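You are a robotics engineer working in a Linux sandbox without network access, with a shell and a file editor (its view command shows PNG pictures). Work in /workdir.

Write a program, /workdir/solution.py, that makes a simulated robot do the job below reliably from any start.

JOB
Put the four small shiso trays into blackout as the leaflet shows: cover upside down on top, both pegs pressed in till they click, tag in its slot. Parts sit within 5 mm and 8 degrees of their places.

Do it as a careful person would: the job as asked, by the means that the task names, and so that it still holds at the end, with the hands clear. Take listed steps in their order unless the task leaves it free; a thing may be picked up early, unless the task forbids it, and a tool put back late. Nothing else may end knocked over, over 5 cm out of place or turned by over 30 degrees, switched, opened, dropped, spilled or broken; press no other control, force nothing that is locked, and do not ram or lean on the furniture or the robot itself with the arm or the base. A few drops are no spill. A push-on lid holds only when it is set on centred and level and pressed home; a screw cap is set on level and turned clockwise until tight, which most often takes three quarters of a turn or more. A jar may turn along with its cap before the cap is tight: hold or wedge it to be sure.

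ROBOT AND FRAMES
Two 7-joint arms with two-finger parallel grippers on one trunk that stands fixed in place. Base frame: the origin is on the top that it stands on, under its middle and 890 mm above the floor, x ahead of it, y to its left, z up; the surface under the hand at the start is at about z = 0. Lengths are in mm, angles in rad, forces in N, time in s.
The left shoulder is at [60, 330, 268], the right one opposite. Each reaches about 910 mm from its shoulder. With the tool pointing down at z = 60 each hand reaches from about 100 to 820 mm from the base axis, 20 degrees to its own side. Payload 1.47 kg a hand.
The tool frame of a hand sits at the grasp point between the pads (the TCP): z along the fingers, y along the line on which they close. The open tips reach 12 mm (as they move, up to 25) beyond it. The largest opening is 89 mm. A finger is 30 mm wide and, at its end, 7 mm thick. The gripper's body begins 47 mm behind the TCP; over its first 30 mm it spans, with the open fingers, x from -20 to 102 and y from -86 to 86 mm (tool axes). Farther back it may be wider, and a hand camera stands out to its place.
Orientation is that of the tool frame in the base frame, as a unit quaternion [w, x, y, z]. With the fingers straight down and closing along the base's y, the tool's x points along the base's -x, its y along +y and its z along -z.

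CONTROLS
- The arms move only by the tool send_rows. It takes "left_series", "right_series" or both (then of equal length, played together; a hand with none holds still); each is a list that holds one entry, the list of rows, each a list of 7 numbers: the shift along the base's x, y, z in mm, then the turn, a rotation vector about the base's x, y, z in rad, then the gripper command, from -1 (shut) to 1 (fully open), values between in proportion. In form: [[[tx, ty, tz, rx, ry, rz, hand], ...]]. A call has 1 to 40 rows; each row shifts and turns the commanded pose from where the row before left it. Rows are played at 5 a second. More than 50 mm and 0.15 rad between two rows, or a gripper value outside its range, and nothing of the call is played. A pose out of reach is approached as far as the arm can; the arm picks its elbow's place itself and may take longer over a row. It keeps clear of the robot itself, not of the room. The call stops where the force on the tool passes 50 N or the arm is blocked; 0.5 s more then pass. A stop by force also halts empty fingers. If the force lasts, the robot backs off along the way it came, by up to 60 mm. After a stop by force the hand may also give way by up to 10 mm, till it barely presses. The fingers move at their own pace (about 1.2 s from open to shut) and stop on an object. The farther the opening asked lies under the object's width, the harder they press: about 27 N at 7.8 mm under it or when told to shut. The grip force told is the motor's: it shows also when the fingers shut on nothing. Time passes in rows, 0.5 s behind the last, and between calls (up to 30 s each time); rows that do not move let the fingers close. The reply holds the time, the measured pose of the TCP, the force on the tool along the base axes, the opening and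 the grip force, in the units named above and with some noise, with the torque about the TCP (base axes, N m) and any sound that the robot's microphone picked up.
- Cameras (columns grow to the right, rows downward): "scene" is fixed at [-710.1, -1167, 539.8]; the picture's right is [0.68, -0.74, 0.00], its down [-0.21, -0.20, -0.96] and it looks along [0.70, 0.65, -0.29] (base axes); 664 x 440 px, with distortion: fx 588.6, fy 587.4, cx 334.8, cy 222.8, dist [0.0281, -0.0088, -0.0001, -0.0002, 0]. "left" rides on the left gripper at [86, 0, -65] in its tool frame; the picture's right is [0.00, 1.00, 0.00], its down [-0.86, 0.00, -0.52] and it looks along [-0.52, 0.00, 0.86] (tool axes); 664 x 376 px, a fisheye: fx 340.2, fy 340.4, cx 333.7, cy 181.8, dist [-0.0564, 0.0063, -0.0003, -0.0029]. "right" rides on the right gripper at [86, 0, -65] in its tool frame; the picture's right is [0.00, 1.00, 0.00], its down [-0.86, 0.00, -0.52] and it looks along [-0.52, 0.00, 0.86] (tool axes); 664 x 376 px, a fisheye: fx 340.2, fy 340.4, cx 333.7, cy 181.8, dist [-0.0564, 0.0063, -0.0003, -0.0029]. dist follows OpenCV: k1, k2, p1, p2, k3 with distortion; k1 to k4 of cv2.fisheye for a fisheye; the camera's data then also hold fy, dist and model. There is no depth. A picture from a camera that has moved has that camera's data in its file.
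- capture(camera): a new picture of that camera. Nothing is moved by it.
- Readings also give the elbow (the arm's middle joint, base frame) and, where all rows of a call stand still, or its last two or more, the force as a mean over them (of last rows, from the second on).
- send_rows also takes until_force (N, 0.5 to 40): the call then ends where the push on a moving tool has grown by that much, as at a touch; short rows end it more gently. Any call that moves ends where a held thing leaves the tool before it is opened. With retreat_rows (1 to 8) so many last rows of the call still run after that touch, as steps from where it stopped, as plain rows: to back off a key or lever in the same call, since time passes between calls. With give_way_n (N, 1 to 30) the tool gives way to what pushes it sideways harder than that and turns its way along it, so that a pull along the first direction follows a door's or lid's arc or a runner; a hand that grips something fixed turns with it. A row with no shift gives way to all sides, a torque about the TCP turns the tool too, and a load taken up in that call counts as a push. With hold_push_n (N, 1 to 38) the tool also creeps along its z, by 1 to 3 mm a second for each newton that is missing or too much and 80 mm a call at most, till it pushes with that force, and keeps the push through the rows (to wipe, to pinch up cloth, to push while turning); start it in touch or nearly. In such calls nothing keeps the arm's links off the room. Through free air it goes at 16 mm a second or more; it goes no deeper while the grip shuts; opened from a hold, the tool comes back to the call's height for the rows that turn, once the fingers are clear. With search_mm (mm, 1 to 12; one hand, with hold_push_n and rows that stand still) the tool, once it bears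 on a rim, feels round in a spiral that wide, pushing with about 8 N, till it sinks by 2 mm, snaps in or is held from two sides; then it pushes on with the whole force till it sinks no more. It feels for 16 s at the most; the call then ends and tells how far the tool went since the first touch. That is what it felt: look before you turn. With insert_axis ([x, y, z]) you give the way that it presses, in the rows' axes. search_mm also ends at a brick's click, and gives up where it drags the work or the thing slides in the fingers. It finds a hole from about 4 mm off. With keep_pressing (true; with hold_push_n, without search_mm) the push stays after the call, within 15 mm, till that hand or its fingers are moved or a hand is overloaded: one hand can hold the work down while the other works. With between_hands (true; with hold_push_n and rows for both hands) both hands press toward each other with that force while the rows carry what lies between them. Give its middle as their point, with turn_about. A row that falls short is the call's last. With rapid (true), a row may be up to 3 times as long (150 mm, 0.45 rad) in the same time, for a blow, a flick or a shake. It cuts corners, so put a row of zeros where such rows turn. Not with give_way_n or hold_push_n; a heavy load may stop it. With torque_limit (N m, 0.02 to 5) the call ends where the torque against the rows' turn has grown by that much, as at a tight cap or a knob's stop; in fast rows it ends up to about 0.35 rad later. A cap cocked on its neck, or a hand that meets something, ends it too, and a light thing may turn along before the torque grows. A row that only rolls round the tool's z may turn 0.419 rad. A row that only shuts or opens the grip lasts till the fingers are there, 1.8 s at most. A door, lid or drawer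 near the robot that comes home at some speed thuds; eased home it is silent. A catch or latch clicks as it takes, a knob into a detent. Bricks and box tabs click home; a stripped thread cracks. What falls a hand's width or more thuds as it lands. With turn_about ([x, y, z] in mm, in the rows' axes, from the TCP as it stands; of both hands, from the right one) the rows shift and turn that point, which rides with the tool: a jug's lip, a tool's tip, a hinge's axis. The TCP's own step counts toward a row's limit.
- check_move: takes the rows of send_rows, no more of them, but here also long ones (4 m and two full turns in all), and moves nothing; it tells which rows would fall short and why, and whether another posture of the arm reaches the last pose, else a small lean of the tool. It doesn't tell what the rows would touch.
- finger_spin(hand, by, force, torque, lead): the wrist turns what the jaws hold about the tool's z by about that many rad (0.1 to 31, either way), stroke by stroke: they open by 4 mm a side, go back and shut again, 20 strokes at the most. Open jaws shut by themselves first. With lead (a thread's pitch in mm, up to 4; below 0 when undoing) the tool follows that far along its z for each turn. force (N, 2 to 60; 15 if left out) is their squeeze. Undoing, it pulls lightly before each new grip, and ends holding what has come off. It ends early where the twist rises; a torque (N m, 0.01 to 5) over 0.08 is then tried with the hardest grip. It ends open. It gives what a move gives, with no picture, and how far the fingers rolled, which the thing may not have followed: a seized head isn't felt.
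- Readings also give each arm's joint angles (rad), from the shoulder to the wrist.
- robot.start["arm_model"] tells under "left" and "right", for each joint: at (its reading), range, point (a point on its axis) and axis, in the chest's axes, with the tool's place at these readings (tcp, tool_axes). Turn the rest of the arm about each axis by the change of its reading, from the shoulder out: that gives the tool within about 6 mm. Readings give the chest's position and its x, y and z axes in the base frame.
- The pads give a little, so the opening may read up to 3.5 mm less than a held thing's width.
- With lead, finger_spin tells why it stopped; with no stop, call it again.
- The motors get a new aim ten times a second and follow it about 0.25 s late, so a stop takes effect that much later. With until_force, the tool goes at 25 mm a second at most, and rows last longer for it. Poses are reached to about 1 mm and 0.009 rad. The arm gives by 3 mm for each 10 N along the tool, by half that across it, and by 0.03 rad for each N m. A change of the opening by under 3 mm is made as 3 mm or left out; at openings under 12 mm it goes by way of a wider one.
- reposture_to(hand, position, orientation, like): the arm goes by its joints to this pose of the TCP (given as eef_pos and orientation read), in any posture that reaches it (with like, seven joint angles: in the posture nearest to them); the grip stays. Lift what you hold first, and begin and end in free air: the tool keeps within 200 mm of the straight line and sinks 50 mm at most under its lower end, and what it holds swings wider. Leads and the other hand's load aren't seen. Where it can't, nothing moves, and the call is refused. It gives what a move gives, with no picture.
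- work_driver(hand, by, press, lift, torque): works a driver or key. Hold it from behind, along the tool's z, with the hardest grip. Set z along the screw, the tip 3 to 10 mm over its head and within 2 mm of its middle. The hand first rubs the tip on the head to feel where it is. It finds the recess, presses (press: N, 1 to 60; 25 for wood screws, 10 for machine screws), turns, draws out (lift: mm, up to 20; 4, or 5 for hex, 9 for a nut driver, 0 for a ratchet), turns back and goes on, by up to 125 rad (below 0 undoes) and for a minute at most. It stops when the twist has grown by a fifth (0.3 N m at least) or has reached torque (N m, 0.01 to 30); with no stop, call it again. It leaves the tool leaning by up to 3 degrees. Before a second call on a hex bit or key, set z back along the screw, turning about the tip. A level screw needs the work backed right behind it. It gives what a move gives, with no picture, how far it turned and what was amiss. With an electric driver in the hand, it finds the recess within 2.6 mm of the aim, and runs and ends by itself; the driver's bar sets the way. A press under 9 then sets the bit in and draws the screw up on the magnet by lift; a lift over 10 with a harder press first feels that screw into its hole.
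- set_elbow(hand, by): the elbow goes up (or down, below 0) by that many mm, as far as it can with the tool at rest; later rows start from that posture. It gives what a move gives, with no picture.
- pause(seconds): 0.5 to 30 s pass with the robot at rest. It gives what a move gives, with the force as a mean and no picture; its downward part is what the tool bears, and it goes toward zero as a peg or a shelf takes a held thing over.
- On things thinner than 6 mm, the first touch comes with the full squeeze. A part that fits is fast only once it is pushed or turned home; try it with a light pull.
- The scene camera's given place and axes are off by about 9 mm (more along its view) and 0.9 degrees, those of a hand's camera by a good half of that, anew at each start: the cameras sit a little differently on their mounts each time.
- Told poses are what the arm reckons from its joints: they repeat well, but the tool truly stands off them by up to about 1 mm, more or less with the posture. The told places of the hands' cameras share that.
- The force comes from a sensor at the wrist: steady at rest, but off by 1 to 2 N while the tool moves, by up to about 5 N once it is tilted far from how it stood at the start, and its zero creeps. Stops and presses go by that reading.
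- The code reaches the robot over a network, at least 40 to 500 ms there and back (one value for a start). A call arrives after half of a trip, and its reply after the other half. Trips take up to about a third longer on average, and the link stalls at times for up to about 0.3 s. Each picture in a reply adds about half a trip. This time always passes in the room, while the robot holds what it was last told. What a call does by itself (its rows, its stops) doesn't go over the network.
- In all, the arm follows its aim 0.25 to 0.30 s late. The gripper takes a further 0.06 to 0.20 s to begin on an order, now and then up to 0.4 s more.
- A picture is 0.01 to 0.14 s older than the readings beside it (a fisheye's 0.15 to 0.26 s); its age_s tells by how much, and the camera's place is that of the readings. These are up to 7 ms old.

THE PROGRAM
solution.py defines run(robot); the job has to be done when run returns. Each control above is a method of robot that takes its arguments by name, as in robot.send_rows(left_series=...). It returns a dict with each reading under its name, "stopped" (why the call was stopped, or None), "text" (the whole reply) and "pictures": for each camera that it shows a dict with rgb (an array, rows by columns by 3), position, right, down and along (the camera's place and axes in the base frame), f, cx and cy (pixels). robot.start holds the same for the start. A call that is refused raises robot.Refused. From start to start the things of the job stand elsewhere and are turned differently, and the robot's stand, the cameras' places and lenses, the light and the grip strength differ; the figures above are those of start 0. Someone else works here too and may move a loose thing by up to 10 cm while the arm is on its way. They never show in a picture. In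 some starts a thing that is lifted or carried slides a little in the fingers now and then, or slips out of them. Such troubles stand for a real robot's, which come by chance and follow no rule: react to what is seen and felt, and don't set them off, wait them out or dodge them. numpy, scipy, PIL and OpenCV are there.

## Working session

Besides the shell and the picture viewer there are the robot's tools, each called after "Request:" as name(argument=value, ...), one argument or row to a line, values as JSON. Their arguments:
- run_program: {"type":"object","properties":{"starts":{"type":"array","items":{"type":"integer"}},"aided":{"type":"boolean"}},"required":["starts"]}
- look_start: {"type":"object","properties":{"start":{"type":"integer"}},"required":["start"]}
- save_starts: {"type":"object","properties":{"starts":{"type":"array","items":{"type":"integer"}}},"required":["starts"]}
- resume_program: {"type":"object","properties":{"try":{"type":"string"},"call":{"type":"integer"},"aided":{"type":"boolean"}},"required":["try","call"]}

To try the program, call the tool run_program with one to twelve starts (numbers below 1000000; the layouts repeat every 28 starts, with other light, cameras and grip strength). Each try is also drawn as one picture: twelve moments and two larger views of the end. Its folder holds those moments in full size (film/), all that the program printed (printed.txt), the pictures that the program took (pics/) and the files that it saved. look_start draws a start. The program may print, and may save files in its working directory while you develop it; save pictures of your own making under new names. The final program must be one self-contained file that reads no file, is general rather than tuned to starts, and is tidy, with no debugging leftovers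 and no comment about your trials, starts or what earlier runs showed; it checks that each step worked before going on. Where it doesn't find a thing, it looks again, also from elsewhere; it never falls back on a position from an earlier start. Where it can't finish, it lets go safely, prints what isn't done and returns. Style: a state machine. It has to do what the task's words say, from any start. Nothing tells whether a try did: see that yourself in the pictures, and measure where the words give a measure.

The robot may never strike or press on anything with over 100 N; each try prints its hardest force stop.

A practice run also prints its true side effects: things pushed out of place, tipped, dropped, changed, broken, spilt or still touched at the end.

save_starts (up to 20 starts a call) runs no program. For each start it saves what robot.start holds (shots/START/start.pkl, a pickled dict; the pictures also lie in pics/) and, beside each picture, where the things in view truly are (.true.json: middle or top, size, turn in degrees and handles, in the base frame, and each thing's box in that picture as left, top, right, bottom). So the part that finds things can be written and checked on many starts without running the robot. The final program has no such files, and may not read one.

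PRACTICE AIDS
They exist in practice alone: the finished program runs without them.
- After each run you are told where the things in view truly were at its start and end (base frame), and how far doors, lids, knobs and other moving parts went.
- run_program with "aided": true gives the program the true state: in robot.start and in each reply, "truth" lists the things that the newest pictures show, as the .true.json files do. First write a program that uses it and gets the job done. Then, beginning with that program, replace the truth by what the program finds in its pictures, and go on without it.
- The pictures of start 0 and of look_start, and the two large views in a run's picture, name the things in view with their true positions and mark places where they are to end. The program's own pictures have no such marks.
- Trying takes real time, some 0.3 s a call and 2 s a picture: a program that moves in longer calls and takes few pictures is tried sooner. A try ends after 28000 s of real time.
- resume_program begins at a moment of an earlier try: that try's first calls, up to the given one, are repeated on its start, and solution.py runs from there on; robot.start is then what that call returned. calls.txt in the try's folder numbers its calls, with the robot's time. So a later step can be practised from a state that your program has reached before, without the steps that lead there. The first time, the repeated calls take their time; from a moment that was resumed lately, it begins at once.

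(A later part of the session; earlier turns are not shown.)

```bash
cd /workdir; cat src/a_head.py src/b_arm.py
```

```text
"""Blackout set: four shiso trays into the watering tray, the cover upside down on top,
two pegs pressed home and the crop tag in its slot.

Lengths are in mm and angles in rad. A pose is a pair (position, rotation matrix) in the base frame.
"""
import collections
import functools
import itertools

import cv2
import numpy as np
from scipy.linalg import block_diag
from scipy.optimize import minimize
from scipy.spatial import ConvexHull
from scipy.spatial.transform import Rotation

DEG = np.pi / 180
X, Y, Z = np.eye(3)
DOWN = np.diag([-1.0, 1.0, -1.0])
SIDES = ("left", "right")


class Trouble(Exception):
    """A step did not work; the state machine decides how to go on."""


class Unreachable(Trouble):
    """No clear way was found for a move."""


class Slipped(Trouble):
    """A held thing left the fingers."""


class Moved(Trouble):
    """A thing is not where the plan expected it."""


# ---------------------------------------------------------------- geometry

def vec(*values):
    return np.array(values, float)


def unit(v):
    return v / np.linalg.norm(v, axis=-1, keepdims=True)


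def turn(rotvec):
    return Rotation.from_rotvec(rotvec).as_matrix()


def rotvec(matrix):
    return Rotation.from_matrix(matrix).as_rotvec()


def heading(angle):
    return vec(np.cos(angle), np.sin(angle), 0)


def bearing(v):
    return np.arctan2(v[1], v[0])


def wrap(angle, period=2 * np.pi):
    return (angle + period / 2) % period - period / 2


def tool_axes(along, closing):
    """Tool orientation whose fingers point `along` and close along `closing`."""
    z = unit(along)
    y = unit(closing - z * (closing @ z))
    return np.column_stack([np.cross(y, z), y, z])


def pointing_down(yaw):
    return turn(Z * yaw) @ DOWN


def compose(a, b):
    return a[0] + a[1] @ b[0], a[1] @ b[1]


def inverse(a):
    return -a[1].T @ a[0], a[1].T


def shifted(pose, offset):
    return pose[0] + offset, pose[1]


def backed(pose, distance):
    """A tool pose drawn back along the fingers."""
    return pose[0] - pose[1][:, 2] * distance, pose[1]


def at_height(pose, z):
    return vec(pose[0][0], pose[0][1], z), pose[1]


def level(position, yaw):
    return np.array(position, float), turn(Z * yaw)


def yaw_of(pose):
    return bearing(pose[1][:, 0])


def between(a, b, fraction):
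    return a[0] + (b[0] - a[0]) * fraction, turn(rotvec(b[1] @ a[1].T) * fraction) @ a[1]


def pieces(a, b, step, angle):
    """How many even steps lead from one pose to the other."""
    return int(np.ceil(max(1, np.linalg.norm(b[0] - a[0]) / step, np.linalg.norm(rotvec(b[1] @ a[1].T)) / angle)))


def apart(a, b):
    """How far two poses differ, with 0.01 rad counted as a millimetre."""
    return max(np.linalg.norm(a[0] - b[0]), 100 * np.linalg.norm(rotvec(a[1] @ b[1].T)))


class Box:
    """An obstacle: a box with rounded edges."""

    def __init__(self, centre, size, radius=0.0, axes=np.eye(3)):
        self.centre, self.size, self.radius, self.axes = vec(*centre), vec(*size), radius, axes
        self.half = np.maximum(self.size / 2 - radius, 0)

    def placed(self, pose):
        return Box(pose[0] + pose[1] @ self.centre, self.size, self.radius, pose[1] @ self.axes)

    def distance(self, points):
        d = np.abs((points - self.centre) @ self.axes) - self.half
        return np.linalg.norm(np.maximum(d, 0), axis=-1) + np.minimum(d.max(-1), 0) - self.radius

# ---------------------------------------------------------------- the robot

FULL_OPENING = 89.0
PARKED = vec(0.6, -0.75, -1.3, 1.7, -0.7, 1.6, -1.2)
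STRIDES = vec(0.45, 0.45, 0.45, 0.45, 0.6, 0.6, 1.2)
SIDE_GIVE = 0.12
CAMERA_PLACE, CAMERA_SLANT = vec(86, 0, -65), 25 * DEG
CAMERA_AIM = vec(-np.sin(CAMERA_SLANT), 0, np.cos(CAMERA_SLANT))
NO_LOAD = np.zeros((0, 4))
ROBOT_STAND = [Box((0, 0, 40), (130, 130, 140), 30), Box((-45, 0, 70), (190, 80, 50)),
               Box((-100, 0, 440), (50, 50, 800), 25, turn(Y * -14 * DEG))]


def tip_length(opening):
    """How far the finger tips stand beyond the TCP."""
    return float(np.interp(opening, [0, 16, 30, 50, 70, 89], [24.6, 25.2, 25, 23, 19, 12.5]))


def hand_spheres(opening):
    """The gripper as rows of (x, y, z, radius) in the tool frame."""
    tip, gap = tip_length(opening), opening / 2
    knuckle = np.interp(opening, [0, 40, 89], [47, 62, 77]), np.interp(opening, [0, 40, 89], [-46, -50, -68])
    rows = []
    for s in (-1, 1):
        rows += [(x, s * (gap + 3.5), tip - z, 3.5) for x in np.linspace(-12, 12, 5) for z in (3.5, 9)]
        rows += [(x, s * (gap + 6.5), tip - z, 6.5) for x in (-9, 0, 9) for z in (17, 27, 37)]
        rows += [(x, s * (gap + 12), tip - 48, 10) for x in (-7, 7)]
        rows += [(0, s * knuckle[0], knuckle[1], 11), (0, s * (knuckle[0] + gap + 14) / 2, (knuckle[1] + tip - 48) / 2, 10)]
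        rows += [(0, s * 33, -68, 26), (0, s * 24, -100, 33), (0, s * 14, -130, 38)]
    rows += [(0, 0, -68, 26), (0, 0, -170, 42), (0, 42, -165, 15), (-42, 0, -92, 21), (-42, 0, -112, 21),
             (90, 0, -79, 23), (60, 0, -103, 13)]
    return np.array(rows, float)


HAND_COUNT = len(hand_spheres(0))


class Chain:
    """Kinematics of one arm; postures come as arrays of shape (n, 7)."""

    def __init__(self, start, side):
        model = start["arm_model"][side]
        chest = np.array(start["chest position"], float)
        self.at = np.array(model["at"])
        self.low, self.high = np.array(model["range"]).T
        self.points = np.array(model["point"]) + chest
        self.axes = unit(np.array(model["axis"]))
        self.tcp = np.array(model["tcp"]) + chest
        self.tool = Rotation.from_matrix(np.array(model["tool_axes"]).T).as_matrix()
        self.skew = np.array([np.cross(np.eye(3), a) for a in self.axes])
        self.skew2 = self.skew @ self.skew
        self.base = self.points[0]

    def forward(self, q):
        """TCP, tool axes, joint axes and joint points."""
        n = len(q)
        rot, shift = np.tile(np.eye(3), (n, 1, 1)), np.zeros((n, 3))
        axes, points = np.empty((n, 7, 3)), np.empty((n, 7, 3))
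        sin, ver = np.sin(q - self.at), 1 - np.cos(q - self.at)
        for i in range(7):
            axes[:, i], points[:, i] = rot @ self.axes[i], rot @ self.points[i] + shift
            rot = rot @ (np.eye(3) + sin[:, i, None, None] * self.skew[i] + ver[:, i, None, None] * self.skew2[i])
            shift = points[:, i] - rot @ self.points[i]
        return rot @ self.tcp + shift, rot @ self.tool, axes, points

    def pose(self, q):
        tcp, tool, _, _ = self.forward(q[None])
        return tcp[0], tool[0]

    def step(self, q, position, rotation, damping):
        """The smallest joint step toward a pose, and the error left before it."""
        tcp, tool, axes, points = self.forward(q)
        spin = Rotation.from_matrix(rotation @ tool.transpose(0, 2, 1)).as_rotvec()
        error = np.hstack([(position - tcp) / 300, spin])
        jt = np.concatenate([np.cross(axes, tcp[:, None] - points) / 300, axes], 2)
        dq = (jt @ np.linalg.solve(jt.transpose(0, 2, 1) @ jt + damping * np.eye(6), error[..., None]))[..., 0]
        return dq / np.maximum(1, np.abs(dq).max(1) / 0.5)[:, None], np.linalg.norm(error, axis=1)

    def agility(self, q):
        """How far postures are from a singular one."""
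        tcp, _, axes, points = self.forward(q)
        return np.linalg.svd(np.concatenate([np.cross(axes, tcp[:, None] - points) / 300, axes], 2), compute_uv=False)[:, -1]

    def solve(self, position, rotation, rng):
        """Postures for n poses, each from a random guess, and which of them reach their pose."""
        q = rng.uniform(self.low * 0.85, self.high * 0.85, (len(position), 7))
        q[:, 1] *= 0.6
        q[:, 2] *= 0.5
        q[:, 3] = rng.uniform(1.0, 2.8, len(q))
        for _ in range(36):
            dq, error = self.step(q, position, rotation, 1e-3)
            q = np.clip(q + dq, self.low + 0.14, self.high - 0.12)
        return q, error < 2e-3

    def track(self, q, positions, rotations):
        """Follows paths of shape (steps, n, ...) as the controller does; gives the postures and which paths hold."""
        trace, good = [q], np.ones(len(q), bool)
        for position, rotation in zip(positions, rotations):
            for _ in range(3):
                dq, error = self.step(q, position, rotation, 1e-5)
                q = q + dq
            good &= (error < 6e-3) & (np.abs(q - trace[-1]).max(1) < 0.6)
            trace.append(q)
        return np.array(trace), good

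    def slack(self, q):
        return np.minimum(q - self.low, self.high - q).min(-1)

    def spheres(self, q, in_hand):
        """Centres (n, m, 3) and radii of the arm: 4 for the column, 4 upper arm, 5 forearm, 2 wrist, then `in_hand`.

        A second pair gives the housings that stand out to the sides of shoulder, elbow and forearm."""
        tcp, tool, axes, p = self.forward(q)
        fore = unit(p[:, 4] - p[:, 3] - axes[:, 4] * ((p[:, 4] - p[:, 3]) * axes[:, 4]).sum(1, keepdims=True))
        crook = p[:, 3] + 60 * fore
        parts = [p[:, 0] - Z * h for h in (220, 150, 80, 0)]
        parts += [p[:, 1] + (p[:, 2] - p[:, 1]) * f for f in (0.25, 0.5, 0.75)] + [p[:, 3]]
        parts += [crook + (p[:, 4] - crook) * f for f in (0.2, 0.4, 0.6, 0.8, 1.0)]
        parts += [p[:, 6] - tool[:, :, 2] * h for h in (55, 100)]
        radii = [56, 52, 56, 72, 72, 62, 56, 72, 60, 48, 46, 54, 58, 48, 48]
        hand = tcp[:, None] + in_hand[:, :3] @ tool.transpose(0, 2, 1)
        housings = [middle + axes[:, joint] * offset * s for s in (1, -1)
                    for middle, joint, offset in ((parts[3], 1, 68), ((parts[4] + parts[5]) / 2, 1, 62), (parts[7], 3, 45))]
        housings += [parts[k] - axes[:, 5] * self.axes[0, 2] * offset for k, offset in ((10, 35), (11, 60), (12, 50))]
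        return ((np.concatenate([np.stack(parts, 1), hand], 1), np.r_[radii, in_hand[:, 3]]),
                (np.stack(housings, 1), vec(*[56] * 6, 34, 34, 48)))


def sphere_gap(a, radii_a, b, radii_b):
    """Least gap between two sets of spheres, for each posture."""
    square = (a * a).sum(-1)[..., :, None] + (b * b).sum(-1)[..., None, :] - 2 * a @ b.swapaxes(-1, -2)
    return (np.sqrt(np.maximum(square, 0)) - radii_a[:, None] - radii_b).min((-1, -2))


class Link:
    """The connection to the robot, with its newest readings."""

    def __init__(self, robot):
        self.robot, self.readings, self.sounds = robot, robot.start, []
        self.rng = np.random.default_rng(0)
        self.arms = {side: Arm(self, side) for side in SIDES}

    def call(self, name, **arguments):
        try:
            self.readings = getattr(self.robot, name)(**arguments)
        except self.robot.Refused as refusal:
            raise Unreachable(str(refusal)) from None
        self.sounds += [line for line in self.readings["text"].splitlines() if line.startswith("heard")]
        stopped = self.readings["stopped"]
        if stopped and "left the tool" in stopped:
            raise Slipped(stopped)
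        return stopped

    def heard(self, *words):
        return any(word in sound for word in words for sound in self.sounds)

    def rest(self, seconds=0.5):
        self.call("pause", seconds=seconds)


class Plan:
    """One way for an arm to follow a path: its postures on the way, and what that costs."""

    def __init__(self, arm, choice, path, opening, obstacles, postures, marks, cost):
        self.arm, self.choice, self.path, self.opening, self.obstacles = arm, choice, path, opening, obstacles
        self.postures, self.marks, self.cost = postures, marks, cost
        self.entry, self.exit = postures[0], postures[-1]
        self.retreat = path[-1][0] - path[-2][0] if len(path) > 1 else np.zeros(3)

    def carries(self, load, first, last, obstacles):
        """Whether a load (spheres in the tool frame) stays clear between two poses of the path."""
        postures = self.postures[self.marks[first]:self.marks[last] + 1]
        return self.arm.clearance(postures, obstacles, np.vstack([hand_spheres(20), load]), self.arm.other.parked()).min() > 0

    def renewed(self):
        """The path for the things as they were last seen, if the arm can follow it from where it stands."""
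        path = self.choice()
        change = max(apart(a, b) for a, b in zip(path, self.path))
        if change > 25 or change > 3 and not self.arm.plans([(None, path, 0)], self.obstacles, self.opening, start=self.arm.posture):
            raise Moved("the way has to be planned anew")
        return path


class Arm:
    """One arm: readings, collision-checked planning and moves."""

    def __init__(self, link, side):
        self.link, self.side = link, side
        self.chain = Chain(link.robot.start, side)
        self.asked = FULL_OPENING
        self.load = NO_LOAD

    def read(self, name):
        return np.array(self.link.readings[f"{self.side}_{name}"], float)

    @property
    def pose(self):
        return self.read("eef_pos"), Rotation.from_quat(np.roll(self.read("orientation"), -1)).as_matrix()

    @property
    def posture(self):
        return self.read("joint angles")

    @property
    def opening(self):
        return float(self.read("gripper_width"))

    @property
    def force(self):
        return self.read("wrist_force")

    @property
    def other(self):
        return self.link.arms[SIDES[1 - SIDES.index(self.side)]]

    def shape(self):
        return np.vstack([hand_spheres(self.opening), self.load])

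    def body(self, posture=None, shape=None):
        """The larger spheres of the arm, as it stands or in another posture."""
        posture, shape = self.posture if posture is None else posture, self.shape() if shape is None else shape
        ((centres,), radii), ((housings,), sizes) = self.chain.spheres(posture[None], shape[shape[:, 3] > 9])
        return np.vstack([centres, housings]), np.r_[radii[:3] + 10, radii[3:], sizes]

    def parked(self):
        return self.body(PARKED, hand_spheres(FULL_OPENING))

    def clearance(self, q, obstacles, shape, beside):
        """Room to spare for each posture, with the other arm's spheres `beside`; links are asked more room than fingers."""
        (centres, radii), (housings, sizes) = self.chain.spheres(q, shape)
        moving, padded = np.concatenate([centres[:, 4:], housings], 1), np.r_[radii[4:] + np.clip(radii[4:] - 10, 0, 30) * 0.4, sizes + 10]
        room = (moving[..., 2] - padded).min(1) + 1.0
        for box in obstacles + ROBOT_STAND:
            room = np.minimum(room, (box.distance(moving) - padded).min(1))
        coarse = np.flatnonzero(radii > 9)
        ends = coarse[coarse >= 13]
        room = np.minimum(room, sphere_gap(centres[:, ends], radii[ends], centres[:, :8], radii[:8]) + 4)
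        room = np.minimum(room, sphere_gap(centres[:, 10:13], radii[10:13], centres[:, :4], radii[:4]) + 10)
        margins = np.where(np.arange(len(shape)) < HAND_COUNT, 32, 10)
        room = np.minimum(room, sphere_gap(centres[:, 15:], radii[15:] + margins, centres[:, :3], radii[:3]))
        hand = coarse[coarse >= 15]
        room = np.minimum(room, sphere_gap(centres[:, hand], radii[hand], centres[:, 8:12], radii[8:12]) + 4)
        return np.minimum(room, sphere_gap(centres[:, coarse], radii[coarse], *beside) - 15)

    def plans(self, options, obstacles, opening, beside=None, guesses=12, start=None):
        """Ways to follow one of the options (choice, poses, penalty), cheapest first.

        All options have as many poses. With `start`, they begin in that posture."""
        if not options:
            return []
        beside = self.other.parked() if beside is None else beside
        ways = [[np.array([o[1][k][j] for o in options]) for j in (0, 1)] for k in range(len(options[0][1]))]
        positions, rotations, marks = [ways[0][0]], [ways[0][1]], [0]
        for (p0, r0), (p1, r1) in zip(ways, ways[1:]):
            spin = rotvec(r1 @ r0.transpose(0, 2, 1))
            count = int(np.ceil(max(np.linalg.norm(p1 - p0, axis=1).max() / 45, np.linalg.norm(spin, axis=1).max() / 0.2, 1)))
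            for f in np.arange(1, count + 1) / count:
                positions.append(p0 + (p1 - p0) * f)
                rotations.append(turn(spin * f) @ r0)
            marks.append(marks[-1] + count)
        positions, rotations = np.array(positions), np.array(rotations)
        reach = np.linalg.norm(positions - 247 * rotations[..., 2] - self.chain.base, axis=-1)
        index = np.flatnonzero((reach.max(0) < 730) & (reach.min(0) > 170))
        if not len(index):
            return []
        if start is None:
            index = np.repeat(index, guesses)
            q, solved = self.chain.solve(positions[0, index], rotations[0, index], self.link.rng)
            index, q = index[solved], q[solved]
        else:
            q = np.tile(start, (len(index), 1))
        if not len(index):
            return []
        trace, good = self.chain.track(q, positions[1:, index], rotations[1:, index])
        ahead = trace if start is None else trace[1:]
        slack = self.chain.slack(ahead).min(0)
        good &= (slack > (0.07 if start is None else 0.02)) & (trace[..., 3].min(0) > 0.4)
        elbow = np.min([self.chain.forward(q)[3][:, 3, 2] for q in trace[::3]], 0)
        cost = (np.array([options[i][2] for i in index]) + 4 * np.maximum(0, 0.35 - slack) + np.maximum(0, 520 - elbow) / 150
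                + 0.12 * np.linalg.norm(trace[0] - self.posture, axis=1) + 0.15 * np.abs(trace[..., 4]).max(0)
                + 0.15 * np.abs(trace[..., 2]).max(0) + 2 * np.maximum(0, 0.9 - trace[..., 3].min(0))
                + 0.3 * np.abs(np.diff(trace, axis=0)).max((0, 2), initial=0))
        keep, room, shape = np.flatnonzero(good), np.full(len(index), np.inf), hand_spheres(opening)
        for k in sorted(range(len(ahead)), key=lambda k: positions[k - len(ahead), :, 2].mean()):
            if len(keep):
                room[keep] = np.minimum(room[keep], self.clearance(ahead[k, keep], obstacles, shape, beside))
                keep = keep[room[keep] > 0]
        cost += np.maximum(0, 6 - room) / 6
        if len(keep):
            cost[keep] += 25 * np.maximum(0, 0.14 - np.min([self.chain.agility(q[keep]) for q in trace[::2]], 0))
        return [Plan(self, *options[index[k]][:2], opening, obstacles, trace[:, k], marks, cost[k]) for k in keep[np.argsort(cost[keep])]]

    def route(self, here, goal, obstacles, shape, beside):
        """Postures that lead by straight joint moves to the goal, clear of the obstacles, or None."""
        least = min(12.0, *(self.clearance(np.array([here, goal]), obstacles, shape, beside) - 3))

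        def free(a, b):
            steps = np.linspace(a, b, 3 + int(np.abs(b - a).max() / 0.05))[1:-1]
            return self.clearance(steps, obstacles, shape, beside).min() > least

        if free(here, goal):
            return [goal]
        rng = self.link.rng
        for spread in (0.3, 0.6, 1.0):
            vias = here + (goal - here) * rng.uniform(0.1, 0.9, (80, 1)) + rng.normal(0, spread, (80, 7))
            vias = np.clip(vias, self.chain.low + 0.15, self.chain.high - 0.15)
            vias = vias[(self.clearance(vias, obstacles, shape, beside) > 25) & (self.chain.forward(vias)[0][:, 2] < 700)]
            length = np.linalg.norm(vias - here, axis=1) + np.linalg.norm(vias - goal, axis=1)
            for via in vias[np.argsort(length)[:25]]:
                if free(here, via) and free(via, goal):
                    return [via, goal]
        return None

    def reposture(self, goal, obstacles):
        """Goes to a posture by the joints, in pieces short enough to keep to the checked route."""
        if np.abs(goal - self.posture).max() < 0.02:
            return
        stations = self.route(self.posture, goal, obstacles, self.shape(), self.other.body())
        if stations is None:
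            raise Unreachable(f"no free route for the {self.side} arm")
        for station in stations:
            here = self.posture
            postures = np.linspace(here, station, 2 + int((np.abs(station - here) / STRIDES).max()))
            for a, b in zip(postures, postures[1:]):
                self.glide(a, b)

    def glide(self, a, b):
        """One move by the joints, or two shorter ones where the robot refuses it."""
        position, rotation = self.chain.pose(b)
        orientation = np.roll(Rotation.from_matrix(rotation).as_quat(), 1)
        try:
            stopped = self.link.call("reposture_to", hand=self.side, position=position.tolist(),
                                     orientation=orientation.tolist(), like=b.tolist())
        except Unreachable:
            if np.abs(b - a).max() < 0.12:
                raise
            self.glide(a, (a + b) / 2)
            self.glide((a + b) / 2, b)
        else:
            if stopped:
                raise Trouble(stopped)

    def row(self, a, b, count=1):
        """The row that, played `count` times, leads from one pose to the other."""
        return [*((b[0] - a[0]) / count).tolist(), *(rotvec(b[1] @ a[1].T) / count).tolist(), self.asked / FULL_OPENING * 2 - 1]

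    def rows(self, poses, step, angle):
        rows = []
        for a, b in zip([self.pose, *poses], poses):
            count = pieces(a, b, step, angle)
            rows += [self.row(a, b, count)] * count
        return rows

    def still(self, count):
        return [[0.0] * 6 + [self.asked / FULL_OPENING * 2 - 1]] * count

    def miss(self, pose):
        return apart(self.pose, pose)

    def send(self, rows, **settings):
        """Plays rows; tells whether they ended early, which only a call with settings may."""
        for first in range(0, len(rows), 40):
            stopped = self.link.call("send_rows", **{f"{self.side}_series": [rows[first:first + 40]]}, **settings)
            if stopped and not settings:
                raise Trouble(stopped)
            if stopped:
                return True
        return False

    def move(self, *poses, step=40.0, angle=0.14, within=4.0):
        """Follows the poses in straight lines, corrects the end once if need be, and checks that the tool arrived."""
        if len(poses) > 1 or self.miss(poses[0]) > 0.5:
            self.send(self.rows(poses, step, angle) + self.still(2))
        if within < self.miss(poses[-1]) < 25:
            self.send(self.rows(poses[-1:], step, angle) + self.still(2))
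        if self.miss(poses[-1]) > 7:
            raise Unreachable(f"the {self.side} hand fell short of its aim")

    def feel(self, target, force, step=3.0):
        """Moves toward a pose till the push has grown by `force`; tells whether it touched."""
        return self.send(self.rows([target], step, 0.05) + self.still(1), until_force=force)

    def press(self, most):
        """Presses down step by step till a snap is heard or the force is reached, and eases off; tells whether it snapped.

        Each step takes back the sideways give of the loaded arm."""
        (start, _), zero, steps = self.pose, self.force, []
        self.link.sounds.clear()
        while len(steps) < 12 and (self.force - zero)[2] < most and not self.link.heard("snap", "click"):
            aside = np.clip(start - self.pose[0] + (self.force - zero) * SIDE_GIVE, -2.5, 2.5)
            steps.append(vec(*aside[:2], -1.8))
            self.send([self.row((start, DOWN), (start + steps[-1], DOWN))] + self.still(2))
        self.send([self.row((start + sum(steps), DOWN), (start, DOWN), 2)] * 2 + self.still(2))
        return self.link.heard("snap", "click")

    def grip(self, opening):
        self.asked = float(np.clip(opening, 0, FULL_OPENING))
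        self.send(self.still(3))
        return self.opening
```

```bash
cd /workdir; cat src/f_plans.py; cat tools/exp_push.py; cat tools/exp_small.py
```

```text
# ---------------------------------------------------------------- planning the steps
# The choice of each option is a function that gives its path for the scene as last seen.

# By how much the fingers open wider than what they are to grip.
PLAY = {"pot": 26, "cover": 14.5, "peg": 8, "tag": 11}
POT_OPENING, EAR_OPENING = KNOB_WIDTH + PLAY["pot"], EAR_WIDTH + PLAY["cover"]
LOADS = {"pot": POT_SPHERES, "cover": COVER_SPHERES, "peg": PEG_SPHERES, "tag": TAG_SPHERES}
READY, CARRY_HEIGHT = 65.0, 100.0
# Pinched by an ear, the cover turns in the fingers under its weight; friction holds it between two angles.
DROOP, HANGING = 64 * DEG, 97 * DEG
# Pinched deep by upright fingers, it sags by this much and locks.
SAG = 20 * DEG
COVER_HANG, TRIP_OVERLAP = EAR_END + HOLE, 5.0
RAISED, TRIPPED = 6, 11
EASY = 3.3
# A peg that is let go with its point raised by this much comes to lie.
TIPPING = 35 * DEG
Flip = collections.namedtuple("Flip", "sign lean half tilt drag reach end last_tilt skew long_way bends height")


def option(path_of, penalty, *arguments):
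    def choice():
        return path_of(*arguments)
    choice.arguments = arguments
    return choice, choice(), penalty


def visit(tool):
    """Tool poses: ready, at work, withdrawn."""
    return [shifted(tool, Z * READY), tool, shifted(tool, Z * READY)]


def pick_and_place(start, goal, grasp, lift, detour=0.0):
    """Tool poses: ready, grasp, lifted, on the way, over the goal, at the goal, withdrawn."""
    first, last = compose(start, grasp), compose(goal, grasp)
    up, over = (shifted(tool, Z * max(lift - part[0][2], 45)) for tool, part in ((first, start), (last, goal)))
    return [shifted(first, Z * READY), first, up, shifted(between(up, over, 0.5), X * detour), over, last, shifted(last, Z * READY)]


def raising(cover, lean, tilt, drag):
    """Stations (cover, grasp angle) on which its +y ear is lifted round the other one, which follows by `drag`, till it hangs.

    The fingers start `tilt` off upright, leaning away from the cover, and end leaning by `lean` toward its open side."""
    (position, axes), up = cover, cover[1][2, 2] > 0
    sense, droop = (1, DROOP) if up else (-1, np.pi - HANGING)
    foot = position + axes @ (vec(0, -158, -TRAY_DEPTH) if up else vec(0, -EAR_END, 0))
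    chord, out = position + axes @ PIVOT - foot, unit(axes[:, 1] * [1, 1, 0])
    slope, rise, roll = np.arcsin(unit(chord)[2]), np.arcsin(axes[2, 1]), -np.arctan(axes[2, 0] / axes[2, 2])
    first = np.clip(sense * (90 * DEG - tilt - rise), -112 * DEG, 35 * DEG)
    stations = [(cover, first)]
    for fraction, free in ((0.35, False), (0.7, False), (1, False), (1, True)):
        angle = slope + max(droop - slope, 0) * fraction
        length = np.interp(fraction, [0, 1], [np.linalg.norm(chord), COVER_HANG + 12])
        pivot = foot + (out * np.cos(angle) + Z * np.sin(angle)) * length + out * drag * fraction
        if free:
            pivot[2] = max(foot[2], 75 if leans(cover) else BOARD_TOP) + COVER_HANG + 25
        grasp = np.clip(first - sense * (angle - rise), -90 * DEG, 35 * DEG)
        stations.append((raised(pivot, -out * sense, angle if up else np.pi - angle, roll * (1 - fraction)), grasp))
    return stations + [(raised(pivot, -out * sense, HANGING), hanging_grasp(lean))]


def hanging_grasp(lean):
    return lean + 90 * DEG - HANGING


def laying(tray, lean, end, tilt, skew):
    """Stations on which the hanging cover trips over the end of one ear of the tray and comes down toward `end`.

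    With `skew` it comes down turned about that ear's hole."""
    facing = turn(Z * skew) @ tray[1][:, 1] * end
    trip, stations = tray[0] - tray[1][:, 1] * end * HOLE - facing * (EAR_END - HOLE), []
    for angle, back in zip(vec(83, 83, 68, 52, 36, 22, 10, abs(skew) / DEG / 8) * DEG, (22, 0, 0, 0, 0, 0, 0, 0)):
        length = COVER_HANG - np.interp(angle / DEG, [20, 60], [0, TRIP_OVERLAP])
        pivot = trip + (facing * np.cos(angle) + Z * np.sin(angle)) * length + (Z * np.cos(angle) - facing * np.sin(angle)) * EAR_THICK / 2
        grasp = np.interp(angle / DEG, [0, 83], [tilt - 90 * DEG, hanging_grasp(lean)])
        stations.append((raised(pivot - facing * back, facing, np.pi - angle), grasp))
    return stations


def swing_between(a, b, long_way):
    swing = wrap(bearing(b[1][:, 2]) - bearing(a[1][:, 2]))
    return swing - 2 * np.pi * np.sign(swing) * long_way


def carrying(first, last, long_way, bends, height):
    """Stations between two hanging ones, with the cover's lower end at `height`.

    `bends` has two rows (x, y, turn) by which the way leaves the straight one."""
    (a, angle), (b, _) = first, last
    swing = swing_between(a, b, long_way)
    return [((vec(*(a[0] + (b[0] - a[0]) * f)[:2] + bend[:2], height + EAR_END), turn(Z * (swing * f + bend[2])) @ a[1]), angle)
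            for f, bend in zip((0, 1 / 3, 2 / 3, 1), np.pad(bends, ((1, 1), (0, 0))))]


def ear_path(stations, sign, reach=EAR_REACH):
    poses = [compose(pose, ear_grasp(angle, sign, reach)) for pose, angle in stations]
    return [shifted(poses[0], Z * READY), *poses, shifted(poses[-1], Z * READY)]


def peg_pinches(peg):
    """Sets of (grasp, penalty) by which a loose peg is moved, each with the width that it grips; the plainest first."""
    lean, low, high = peg_lean(peg), 2.0, BOARD_TOP + 1.5
    rounds = [(0, low), (90, low)], [(0, 5.5), (90, 5.5)], [(angle, low) for angle in (20, -20, 75, 105, 40, -40)], [(90, high)]
    for ways in rounds if abs(lean) < 15 * DEG else ([(0, low)], [(0, high)]):
        for tilt, (angle, height) in itertools.product(vec(0, 12, 25, 45) * DEG, ways):
            offsets = (0, -6, 6, -11, 11) if tilt == 0 else (0, -3, 3, -6)
            yield [(compose(leaning(-lean), peg_pinch(angle * DEG + half, offset, tilt, sign, height)), abs(offset) / 25 + abs(np.sin(2 * angle * DEG)))
                   for offset in offsets for sign in (1, -1) for half in ((0, np.pi) if tilt else (0,))], np.ptp(peg_outline(angle * DEG))


def tag_pinches():
    """The same for the tag: by its faces, by the plate's edges or by the stem."""
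    yield [(face_grasp(angle * DEG, sign), 0) for angle in range(0, 360, 30) for sign in (1, -1)], TAG_THICK
    for tilts in ((0,), (20, -20), (40, -40)):
        yield [(lying_tag_grasp(tilt * DEG, sign), 0) for tilt in tilts for sign in (1, -1)], TAG_WIDTH
        yield [(lying_tag_grasp(tilt * DEG, sign, np.interp(tilt, [-20, 0, 20], [8, 5, 17]), STEM_WIDTH), 0.5) for tilt in tilts for sign in (1, -1)], STEM_WIDTH


def room_for(spheres, obstacles):
    return min((box.distance(spheres[:, :3]) - spheres[:, 3]).min() for box in obstacles)


def cheapest(plans, count=6):
    return list(itertools.islice(plans, count))


def cost_of(pair):
    return pair[0].cost + pair[1].cost + 0.1 * np.abs(pair[0].exit - pair[1].entry).max()


class Planner:
    """Finds clear paths for each step, cheapest first."""

    def __init__(self, link, scene):
        self.link, self.scene = link, scene
        self.arms = list(link.arms.values())

    def supposing(self, name, pose):
        """A planner for the scene with one thing elsewhere."""
        return Planner(self.link, Scene(self.scene, **{name: pose}))

    def either_arm(self, options, obstacles, opening, guesses=8):
        return sorted((p for arm in self.arms for p in arm.plans(options, obstacles, opening, guesses=guesses)), key=lambda p: p.cost)

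    def transfers(self, options, obstacles, opening, load_of):
        """The best ways to carry a part along paths from `pick_and_place`."""
        return cheapest(p for p in self.either_arm(options, obstacles, opening) if p.carries(load_of(p), 2, 4, obstacles))

    def view(self, arms, target, distance, azimuths, slants):
        """Ways to have a hand's camera look at a point, so far off the vertical; the azimuth is the side on which it rides."""
        def path(azimuth, slant):
            axes = turn(Z * azimuth) @ turn(Y * (slant - CAMERA_SLANT)) @ np.diag([1.0, -1.0, -1.0])
            return [(target - axes @ (CAMERA_PLACE + distance * CAMERA_AIM), axes)]

        options = [option(path, k / 2, azimuth * DEG, slant * DEG) for azimuth in azimuths for k, slant in enumerate(slants)]
        return sorted((p for arm in arms for p in arm.plans(options, self.scene.obstacles(), FULL_OPENING, guesses=16)), key=lambda p: p.cost)

    def pot(self, colour):
        scene = self.scene

        def path(azimuth, tilt, sign, quarter, detour):
            grasp = compose(level([0, 0, 0], azimuth), knob_grasp(tilt, sign))
            return pick_and_place(scene[colour], spun(scene.seat(colour), quarter), grasp, CARRY_HEIGHT, detour)

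        def load_of(plan):
            return placed(POT_SPHERES, compose(inverse(plan.path[1]), scene[colour]))

        twist = yaw_of(scene[colour]) - yaw_of(scene["tray"])
        quarters = [q for q in np.arange(4) * 90 * DEG if abs(wrap(q - twist)) < 130 * DEG]
        for tilts, detours in (([0], [0, -80]), ([0, 25 * DEG], [0, 110]), ([0, 25 * DEG, 40 * DEG], [-150, 0, 200])):
            options = [option(path, tilt + abs(detour) / 400 + 0.2 * abs(wrap(quarter - twist)), azimuth, tilt, sign, quarter, detour)
                       for azimuth in np.arange(0, 360, 30) * DEG for tilt in tilts for sign in ((1, -1) if tilt else (1,))
                       for quarter in quarters for detour in detours]
            plans = self.transfers(options, scene.obstacles(colour), POT_OPENING, load_of)
            if plans and (plans[0].cost < 1.6 or len(tilts) > 1):
                break
        return plans

    def lay_downs(self):
        """Each (arm, sign, lean, end, tilt, skew) with which the hanging cover can be laid on the tray."""
        obstacles, found = self.scene.obstacles("ears", "cover"), []
        for skews in ([0], [-5 * DEG, 5 * DEG], [-10 * DEG, 10 * DEG]):
            for arm, sign, lean in itertools.product(self.arms, (1, -1), vec(-20, 5, 30) * DEG):
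                options = [(way, ear_path(laying(self.scene["tray"], lean, *way), sign)[1:], 0)
                           for way in itertools.product((1, -1), (0, 25 * DEG), skews)]
                load = placed(COVER_SPHERES, inverse(ear_grasp(hanging_grasp(lean), sign)))
                ways = {p.choice for p in arm.plans(options, obstacles, EAR_OPENING, guesses=20) if p.carries(load, 0, 1, [])}
                found += [(arm, sign, lean, *way) for way in sorted(ways)]
            if found:
                break
        return found

    def raisings(self, covers, arm, sign, lean, drags=(0,)):
        """Plans to raise the cover from any of these poses; their choice is (index, half turn, tilt, drag, reach of the fingers)."""
        if covers[0][1][2, 2] > 0:
            tilts, reaches = (55, 65, 35, 80) if leans(covers[0]) else (55, 65), (EAR_REACH,)
        else:
            tilts, reaches = (0, 25, 50) if leans(covers[0]) else (0, 25), (EAR_REACH, 5.5, 2.8)
        options = [((k, half, tilt, drag, reach), ear_path(raising(spun(covers[k], half), lean, tilt, drag), sign, reach)[:-1], (tilt - tilts[0] * DEG))
                   for k, half, tilt, drag, reach in itertools.product(range(len(covers)), (0, np.pi), vec(*tilts) * DEG, drags, reaches)]
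        return arm.plans(options, self.scene.obstacles("ears", "cover"), EAR_OPENING, guesses=20 if len(covers) == 1 else 4)

    def cover(self, lay_downs, drags=(0,), rounds=8):
        """Ways to raise the cover by an ear till it hangs, carry it over and lay it down with the open side on the tray."""
        scene, rng = self.scene, self.link.rng
        obstacles, hindrances = scene.obstacles("ears", "cover"), scene.obstacles("cover") + ROBOT_STAND

        def stations(flip):
            rise = raising(spun(scene["cover"], flip.half), flip.lean, flip.tilt, flip.drag)
            fall = laying(scene["tray"], flip.lean, flip.end, flip.last_tilt, flip.skew)
            return rise + carrying(rise[-1], fall[0], flip.long_way, flip.bends, flip.height) + fall

        def path(flip):
            return ear_path(stations(flip), flip.sign, flip.reach)

        def free(poses):
            swept = [placed(COVER_SPHERES, between(a, b, f)) for a, b in zip(poses, poses[1:]) for f in np.linspace(0, 1, 5)]
            return room_for(np.vstack(swept), hindrances) > 0

        def clear_of_arms(plan):
            flip, = plan.choice.arguments
            return plan.carries(placed(COVER_SPHERES, inverse(ear_grasp(hanging_grasp(flip.lean), flip.sign))), RAISED, TRIPPED, [])

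        ends = []
        for grip, falls in itertools.groupby(lay_downs, lambda way: way[:3]):
            deepest = {way[:3]: way for way in sorted(p.choice[1:] for p in self.raisings([scene["cover"]], *grip, drags))}
            ends += [(*grip, *rise, *fall[3:]) for fall in falls for rise in deepest.values()]
        plans = []
        for attempt in range(rounds if ends else 0):
            bends = (rng.normal(0, 1, (2, 3)) * vec(70, 50, 0.4) + vec(30, 0, 0)) * (attempt % 4 > 0)
            options = {arm: [] for arm in self.arms}
            for (arm, *way), long_way in itertools.product(ends, (False, True)):
                for height in (40, 100, 160):
                    flip = Flip(*way, long_way, bends, height)
                    poses = [pose for pose, _ in stations(flip)[RAISED - 1:TRIPPED]]
                    swing = abs(swing_between(poses[0], poses[-1], long_way))
                    if swing < 4.8 and free(poses[:-1]):
                        length = sum(np.linalg.norm(a[0] - b[0]) for a, b in zip(poses, poses[1:])) + 3 * abs(flip.drag)
                        options[arm].append(option(path, swing / 5 + length / 800 + (flip.tilt + flip.last_tilt - 1) * 1.2 + EAR_REACH - flip.reach, flip))
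                        break
            for arm in self.arms:
                plans += cheapest(filter(clear_of_arms, arm.plans(options[arm], obstacles, EAR_OPENING)), 2)
            if plans and min(p.cost for p in plans) < 2.8 + 0.15 * attempt:
                break
        return sorted(plans, key=lambda p: p.cost)

    def free_spots(self, name, xs, yaws, room):
        """Poses on the board with room to spare for a lying peg, the open cover, or the tag as it rests now."""
        scene, part = self.scene, self.scene[name]
        axes = LYING if name in PEGS else np.eye(3) if name == "cover" else scene.resting(name, part)[1]
        spots = [scene.resting(name, compose(scene["board"], (vec(x, y, 0), turn(Z * yaw) @ axes)))
                 for x in xs for y in np.arange(-420, 421, 60) for yaw in yaws]
        others = scene.obstacles(name, "board") + scene.fittings()
        return [spot for spot in spots if room_for(placed(LOADS[kind(name)], spot), others) > room
                and np.linalg.norm(spot[0] - part[0]) + 100 * np.linalg.norm(rotvec(spot[1] @ part[1].T)) > 25]

    def cover_shift(self, lay_downs):
        """Ways to carry the cover, open side up, to a place from which it can be laid on the tray."""
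        scene, now = self.scene, self.scene["cover"]
        spots = self.free_spots("cover", (-20, 30), np.arange(0, 180, 22.5) * DEG, 12)
        ease = {}
        for grip in {way[:3] for way in lay_downs} if spots else ():
            for p in self.raisings(spots, *grip):
                ease[p.choice[0]] = min(p.cost, ease.get(p.choice[0], np.inf))

        def path(k, half, goal_half, sign, lift):
            grasp = ear_grasp(90 * DEG, sign, 11, -3.5)
            return pick_and_place(spun(scene["cover"], half), spun(spots[k], goal_half), grasp, lift)

        def load_of(plan):
            held = inverse(ear_grasp(90 * DEG, plan.choice.arguments[3], 11, -3.5))
            sagging = compose(held, (PIVOT - turn(X * SAG) @ PIVOT, turn(X * SAG)))
            return np.vstack([placed(COVER_SPHERES, held), placed(COVER_SPHERES, sagging)])

        best = sorted(ease, key=lambda k: ease[k] + np.linalg.norm(spots[k][0] - now[0]) / 500)
        for k in best[:14]:
            options = [option(path, abs(wrap(yaw_of(now) + half - yaw_of(spots[k]) - goal_half)) / 3 + lift / 200, k, half, goal_half, sign, lift)
                       for half in (0, np.pi) for goal_half in (0, np.pi) for sign in (1, -1) for lift in (170, 235)]
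            plans = self.transfers(options, scene.obstacles("ears", "cover"), EAR_OPENING, load_of)
            if plans and self.supposing("cover", spots[k]).cover(lay_downs, rounds=4):
                return plans
        return []

    def picks(self, name, grasps, width, turns=((0, 0),)):
        """The best plans to take a small part, in one list for each arm and each of the pairs (grasp, penalty).

        The turns are pairs (angle about the part's z, penalty)."""
        def path(grasp, angle):
            return visit(compose(spun(self.scene[name], angle), grasp))

        options = [option(path, penalty + cost, grasp, angle) for grasp, penalty in grasps for angle, cost in turns]
        groups = collections.defaultdict(list)
        for plan in self.either_arm(options, self.scene.obstacles(name), width + PLAY[kind(name)], 12):
            groups[plan.arm, id(plan.choice.arguments[0])].append(plan)
        return [cheapest(plans, 3) for plans in groups.values()]

    def pinches(self, name):
        """Such lists for a part that is only to be moved."""
        part, found = self.scene[name], []
        turns = [(angle * DEG, 0) for angle in (range(0, 360, 30) if name in PEGS and peg_lean(part) > 80 * DEG else [0])]
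        for grasps, width in tag_pinches() if name == "tag" else peg_pinches(part):
            found += self.picks(name, grasps, width, turns)
            if sum(plans[0].cost < EASY / 2 for plans in found) > (20 if len(turns) > 1 else 1):
                break
        return sorted(found, key=lambda plans: plans[0].cost)[:24]

    def deliveries(self, name, picks, goal, turns=((0, 0),)):
        """Pairs of a pick and a plan that sets the part at `goal()`; the arm may change its posture in between."""
        def path(grasp, angle):
            return visit(compose(spun(goal(), angle), grasp))

        obstacles, pairs = self.scene.obstacles(name, "ears"), []
        for plans in picks:
            options = [option(path, cost, plans[0].choice.arguments[0], angle) for angle, cost in turns]
            pairs += itertools.product(plans, cheapest(plans[0].arm.plans(options, obstacles, plans[0].opening), 3))
        return sorted(pairs, key=cost_of)

    def upright(self, name, goal):
        """Ways to stand a peg or the tag in the hole where it has the pose `goal()` once it is home."""
        def grasps(grasp, tilts, penalty):
            return [(grasp(tilt * DEG, sign), tilt * penalty) for tilt in tilts for sign in (1, -1)]

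        if name == "tag":
            turns = [(0, 0), (np.pi, 0)]
            if lies(self.scene[name]):
                return self.deliveries(name, self.picks(name, grasps(lying_tag_grasp, (32, 45, 56), 0), TAG_WIDTH), goal, turns)
            return self.deliveries(name, self.picks(name, grasps(standing_tag_grasp, (0, 20, 35, 50, 62), 1 / 40), TAG_THICK, turns), goal, turns)
        if stands(self.scene[name]):
            picks = self.picks(name, grasps(standing_peg_grasp, (0, 22, 45), 1 / 30), HEAD_WIDTH, [(angle * DEG, 0) for angle in range(0, 360, 30)])
        else:
            picks = self.picks(name, grasps(lying_peg_grasp, (32, 45), 0), HEAD_WIDTH)
        turns = [(angle * DEG, abs(angle) / 80) for angle in range(-120, 121, 20)]
        return self.deliveries(name, picks, lambda: shifted(goal(), Z * PEG_PROUD), turns)

    def shift(self, name, goal):
        """Ways to lay a loose peg or the tag at a place from which it can be stood at `goal()`; a leaning peg tips over there."""
        part, picks = self.scene[name], self.pinches(name)
        lean = np.clip(peg_lean(part), -TIPPING, TIPPING) * (name in PEGS)
        spots = self.free_spots(name, (-50, 30), np.arange(0, 360, 90) * DEG, 70) if picks else []
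        spots.sort(key=lambda spot: np.linalg.norm(spot[0] - goal()[0]) + np.linalg.norm(spot[0] - part[0]) / 2)
        ways = []
        for spot in spots[:48]:
            onward = self.supposing(name, spot).upright(name, goal)
            if onward and cost_of(onward[0]) < EASY - 0.3:
                pairs = self.deliveries(name, picks, functools.partial(shifted, compose(spot, leaning(lean)), Z * 9 * abs(lean) / TIPPING))
                ways += [pairs] * bool(pairs)
                if len(ways) > 3 or pairs and cost_of(pairs[0]) < EASY:
                    break
        return min(ways, key=lambda pairs: cost_of(pairs[0]), default=[])

    def shoves(self, name, way):
        """Options for the shut fingers' tips to push a small part along a way; they would ride up on the flat tag unless they lean only sideways."""
        scene, hand, ahead = self.scene, hand_spheres(0), unit(way)
        obstacles, own = scene.obstacles(name), [box.placed(scene[name]) for box in BULK[kind(name)]]
        floor = max(scene.floor(name, scene.middle(name) + ahead * along) for along in (-45, -20, 0))
        backs, options = np.arange(63, -9, -3), []

        def path(offset, azimuth, tilt, spin):
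            first = compose(at_height(level(scene.middle(name) + offset, azimuth), floor + 1), tips_on(Z * 0, tilt, spin))
            return [backed(first, READY), first, shifted(first, way), backed(shifted(first, way), READY)]

        azimuths = vec(90, -90) if name == "tag" and lies(scene[name]) else np.arange(0, 360, 45)
        leans = [(bearing(way), 0)] + list(itertools.product(bearing(way) + azimuths * DEG, vec(12, 25, 45, 60) * DEG))
        for side, (azimuth, tilt), spin in itertools.product((0, -7, 7), leans, np.arange(4) * 90 * DEG):
            offset = np.cross(Z, ahead) * side
            spheres = placed(hand, path(offset, azimuth, tilt, spin)[1])
            gaps = np.min([box.distance(spheres[:, :3] - backs[:, None, None] * ahead) - spheres[:, 3] for box in own], (0, 2))
            offset -= ahead * backs[np.argmax(gaps[1:] < 3)]
            if gaps[0] > 3 > 0 > gaps.min() and room_for(placed(hand, path(offset, azimuth, tilt, spin)[1]), obstacles) > 0:
                options.append(option(path, tilt + abs(side) / 10, offset, azimuth, tilt, spin))
        return options

    def push(self, name, goal):
        """Ways to push a small part out to where the fingers get round it."""
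        scene, part, ways = self.scene, self.scene[name], []
        others = scene.obstacles(name, "board") + scene.fittings() + ROBOT_STAND
        for angle, length in itertools.product(yaw_of(scene["tray"]) + np.arange(0, 360, 15) * DEG, (45, 90, 150)):
            way = heading(angle) * length
            rooms = [room_for(placed(LOADS[kind(name)], shifted(part, way * f)), others) for f in np.linspace(0, 1, 7)]
            onward = self.supposing(name, scene.resting(name, shifted(part, way * (1 - 6 / length))))
            if min(rooms) > min(rooms[0], 0) - 3 and onward.scene.ledge(name) <= 0:
                ways.append((length / 100 - min(rooms[-1], 40) / 20, way, onward))
        for _, way, onward in sorted(ways, key=lambda way: way[0]):
            plans = cheapest(p for p in self.either_arm(self.shoves(name, way), scene.obstacles(name), 0, 4) if p.cost < 1.5 * EASY)
            if plans and onward.pinches(name):
                return plans
        return []

    def press(self, name, end):
        """Ways to press on the head of a peg that stands in its hole."""
        def path(azimuth, tilt, spin):
            return visit(compose(spun(self.scene.hole(end), azimuth), tips_on(Z * HEAD_LENGTH, tilt, spin)))

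        options = [option(path, tilt / 15, azimuth * DEG, tilt * DEG, spin)
                   for azimuth in range(-120, 121, 30) for tilt in (0, 20, 40) for spin in (0, np.pi)]
        return cheapest(self.either_arm(options, self.scene.obstacles(name), 0))

def resumed(robot,run,n):
    job=traced(Job(robot)); c=pickle.load(open(f'/workdir/runs/{run}/cap_{n:03d}.pkl','rb'))
    job.scene.clear(); job.scene.update(c['prior']); job.eyes.mounts.update(c['mounts']); job.done|={'survey','pots','cover',*SEATS}
    for arm in job.planner.arms: arm.asked=arm.opening
    return job
def run(robot):
    job=resumed(robot,'052_start114',70); job.part='tag'; s=job.scene; P=job.planner
    def go(plans):
        m0=s.middle('tag').copy(); job.ways=plans; p=plans[0]; way=p.path[2][0]-p.path[1][0]; job.push_part()
        if 'tag' in job.lost: job.find_again()
        print('R az',round(wrap(p.choice.arguments[1]-bearing(way))/DEG),np.round(np.array(p.choice.arguments[2:])/DEG),way.round(),'tag',(s.middle('tag')-m0).round())
    for az,tilt,spin in ((0,0,90),(0,0,0),(90,25,90),(90,45,90),(90,25,0),(90,45,0),(90,12,90),(90,45,90),(0,0,90),(0,0,0)):
        d=vec(350,170,0)-s.middle('tag')*[1,1,0]
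        for a in (0,30,-30,60,-60)+(90,-90,180)*int(np.linalg.norm(d)<60):
            way=heading(bearing(d)+a*DEG)*45
            o=[o for o in P.shoves('tag',way) if abs(wrap(o[0].arguments[1]-bearing(way)-az*DEG,np.pi))<.01 and abs(o[0].arguments[2]-tilt*DEG)<.01 and abs(wrap(o[0].arguments[3]-spin*DEG,np.pi))<.01]
            plans=P.either_arm(o,s.obstacles('tag'),0,8)
            if plans:
                try: go(plans)
                except Trouble as e: print('T',e); job.recover()
                break

def run(robot):
    globals().update(MOST_TRIES=6,MOST_TROUBLES=60)
    job=traced(Job(robot)); oc=job.link.call; left={'peg 1':1,'peg 2':1,'tag':4}; st={}
    def call(name,**k):
        r=oc(name,**k)
        if name=='reposture_to' and job.trail and left.get(job.part):
            rng=st.setdefault('rng',np.random.default_rng(int(abs(job.scene['tray'][0][1])*100)))
            if rng.uniform()<(0.55 if job.part=='tag' else 0.4):
                left[job.part]-=1; arm=job.plan.arm; arm.grip(arm.opening+8); job.link.rest(2); job.tries.clear(); job.fumbles[job.part]=2
                t=job.link.robot.capture(camera='scene')
                print('DROP',job.part,arm.pose[0].round().tolist(),[(t['centre'],t['yaw'],t['tilt']) for t in t.get('truth',[]) if ('crop tag' if job.part=='tag' else 'rim peg') in t['name']])
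                raise Slipped('test')
        return r
    job.link.call=call
    job.run()
```

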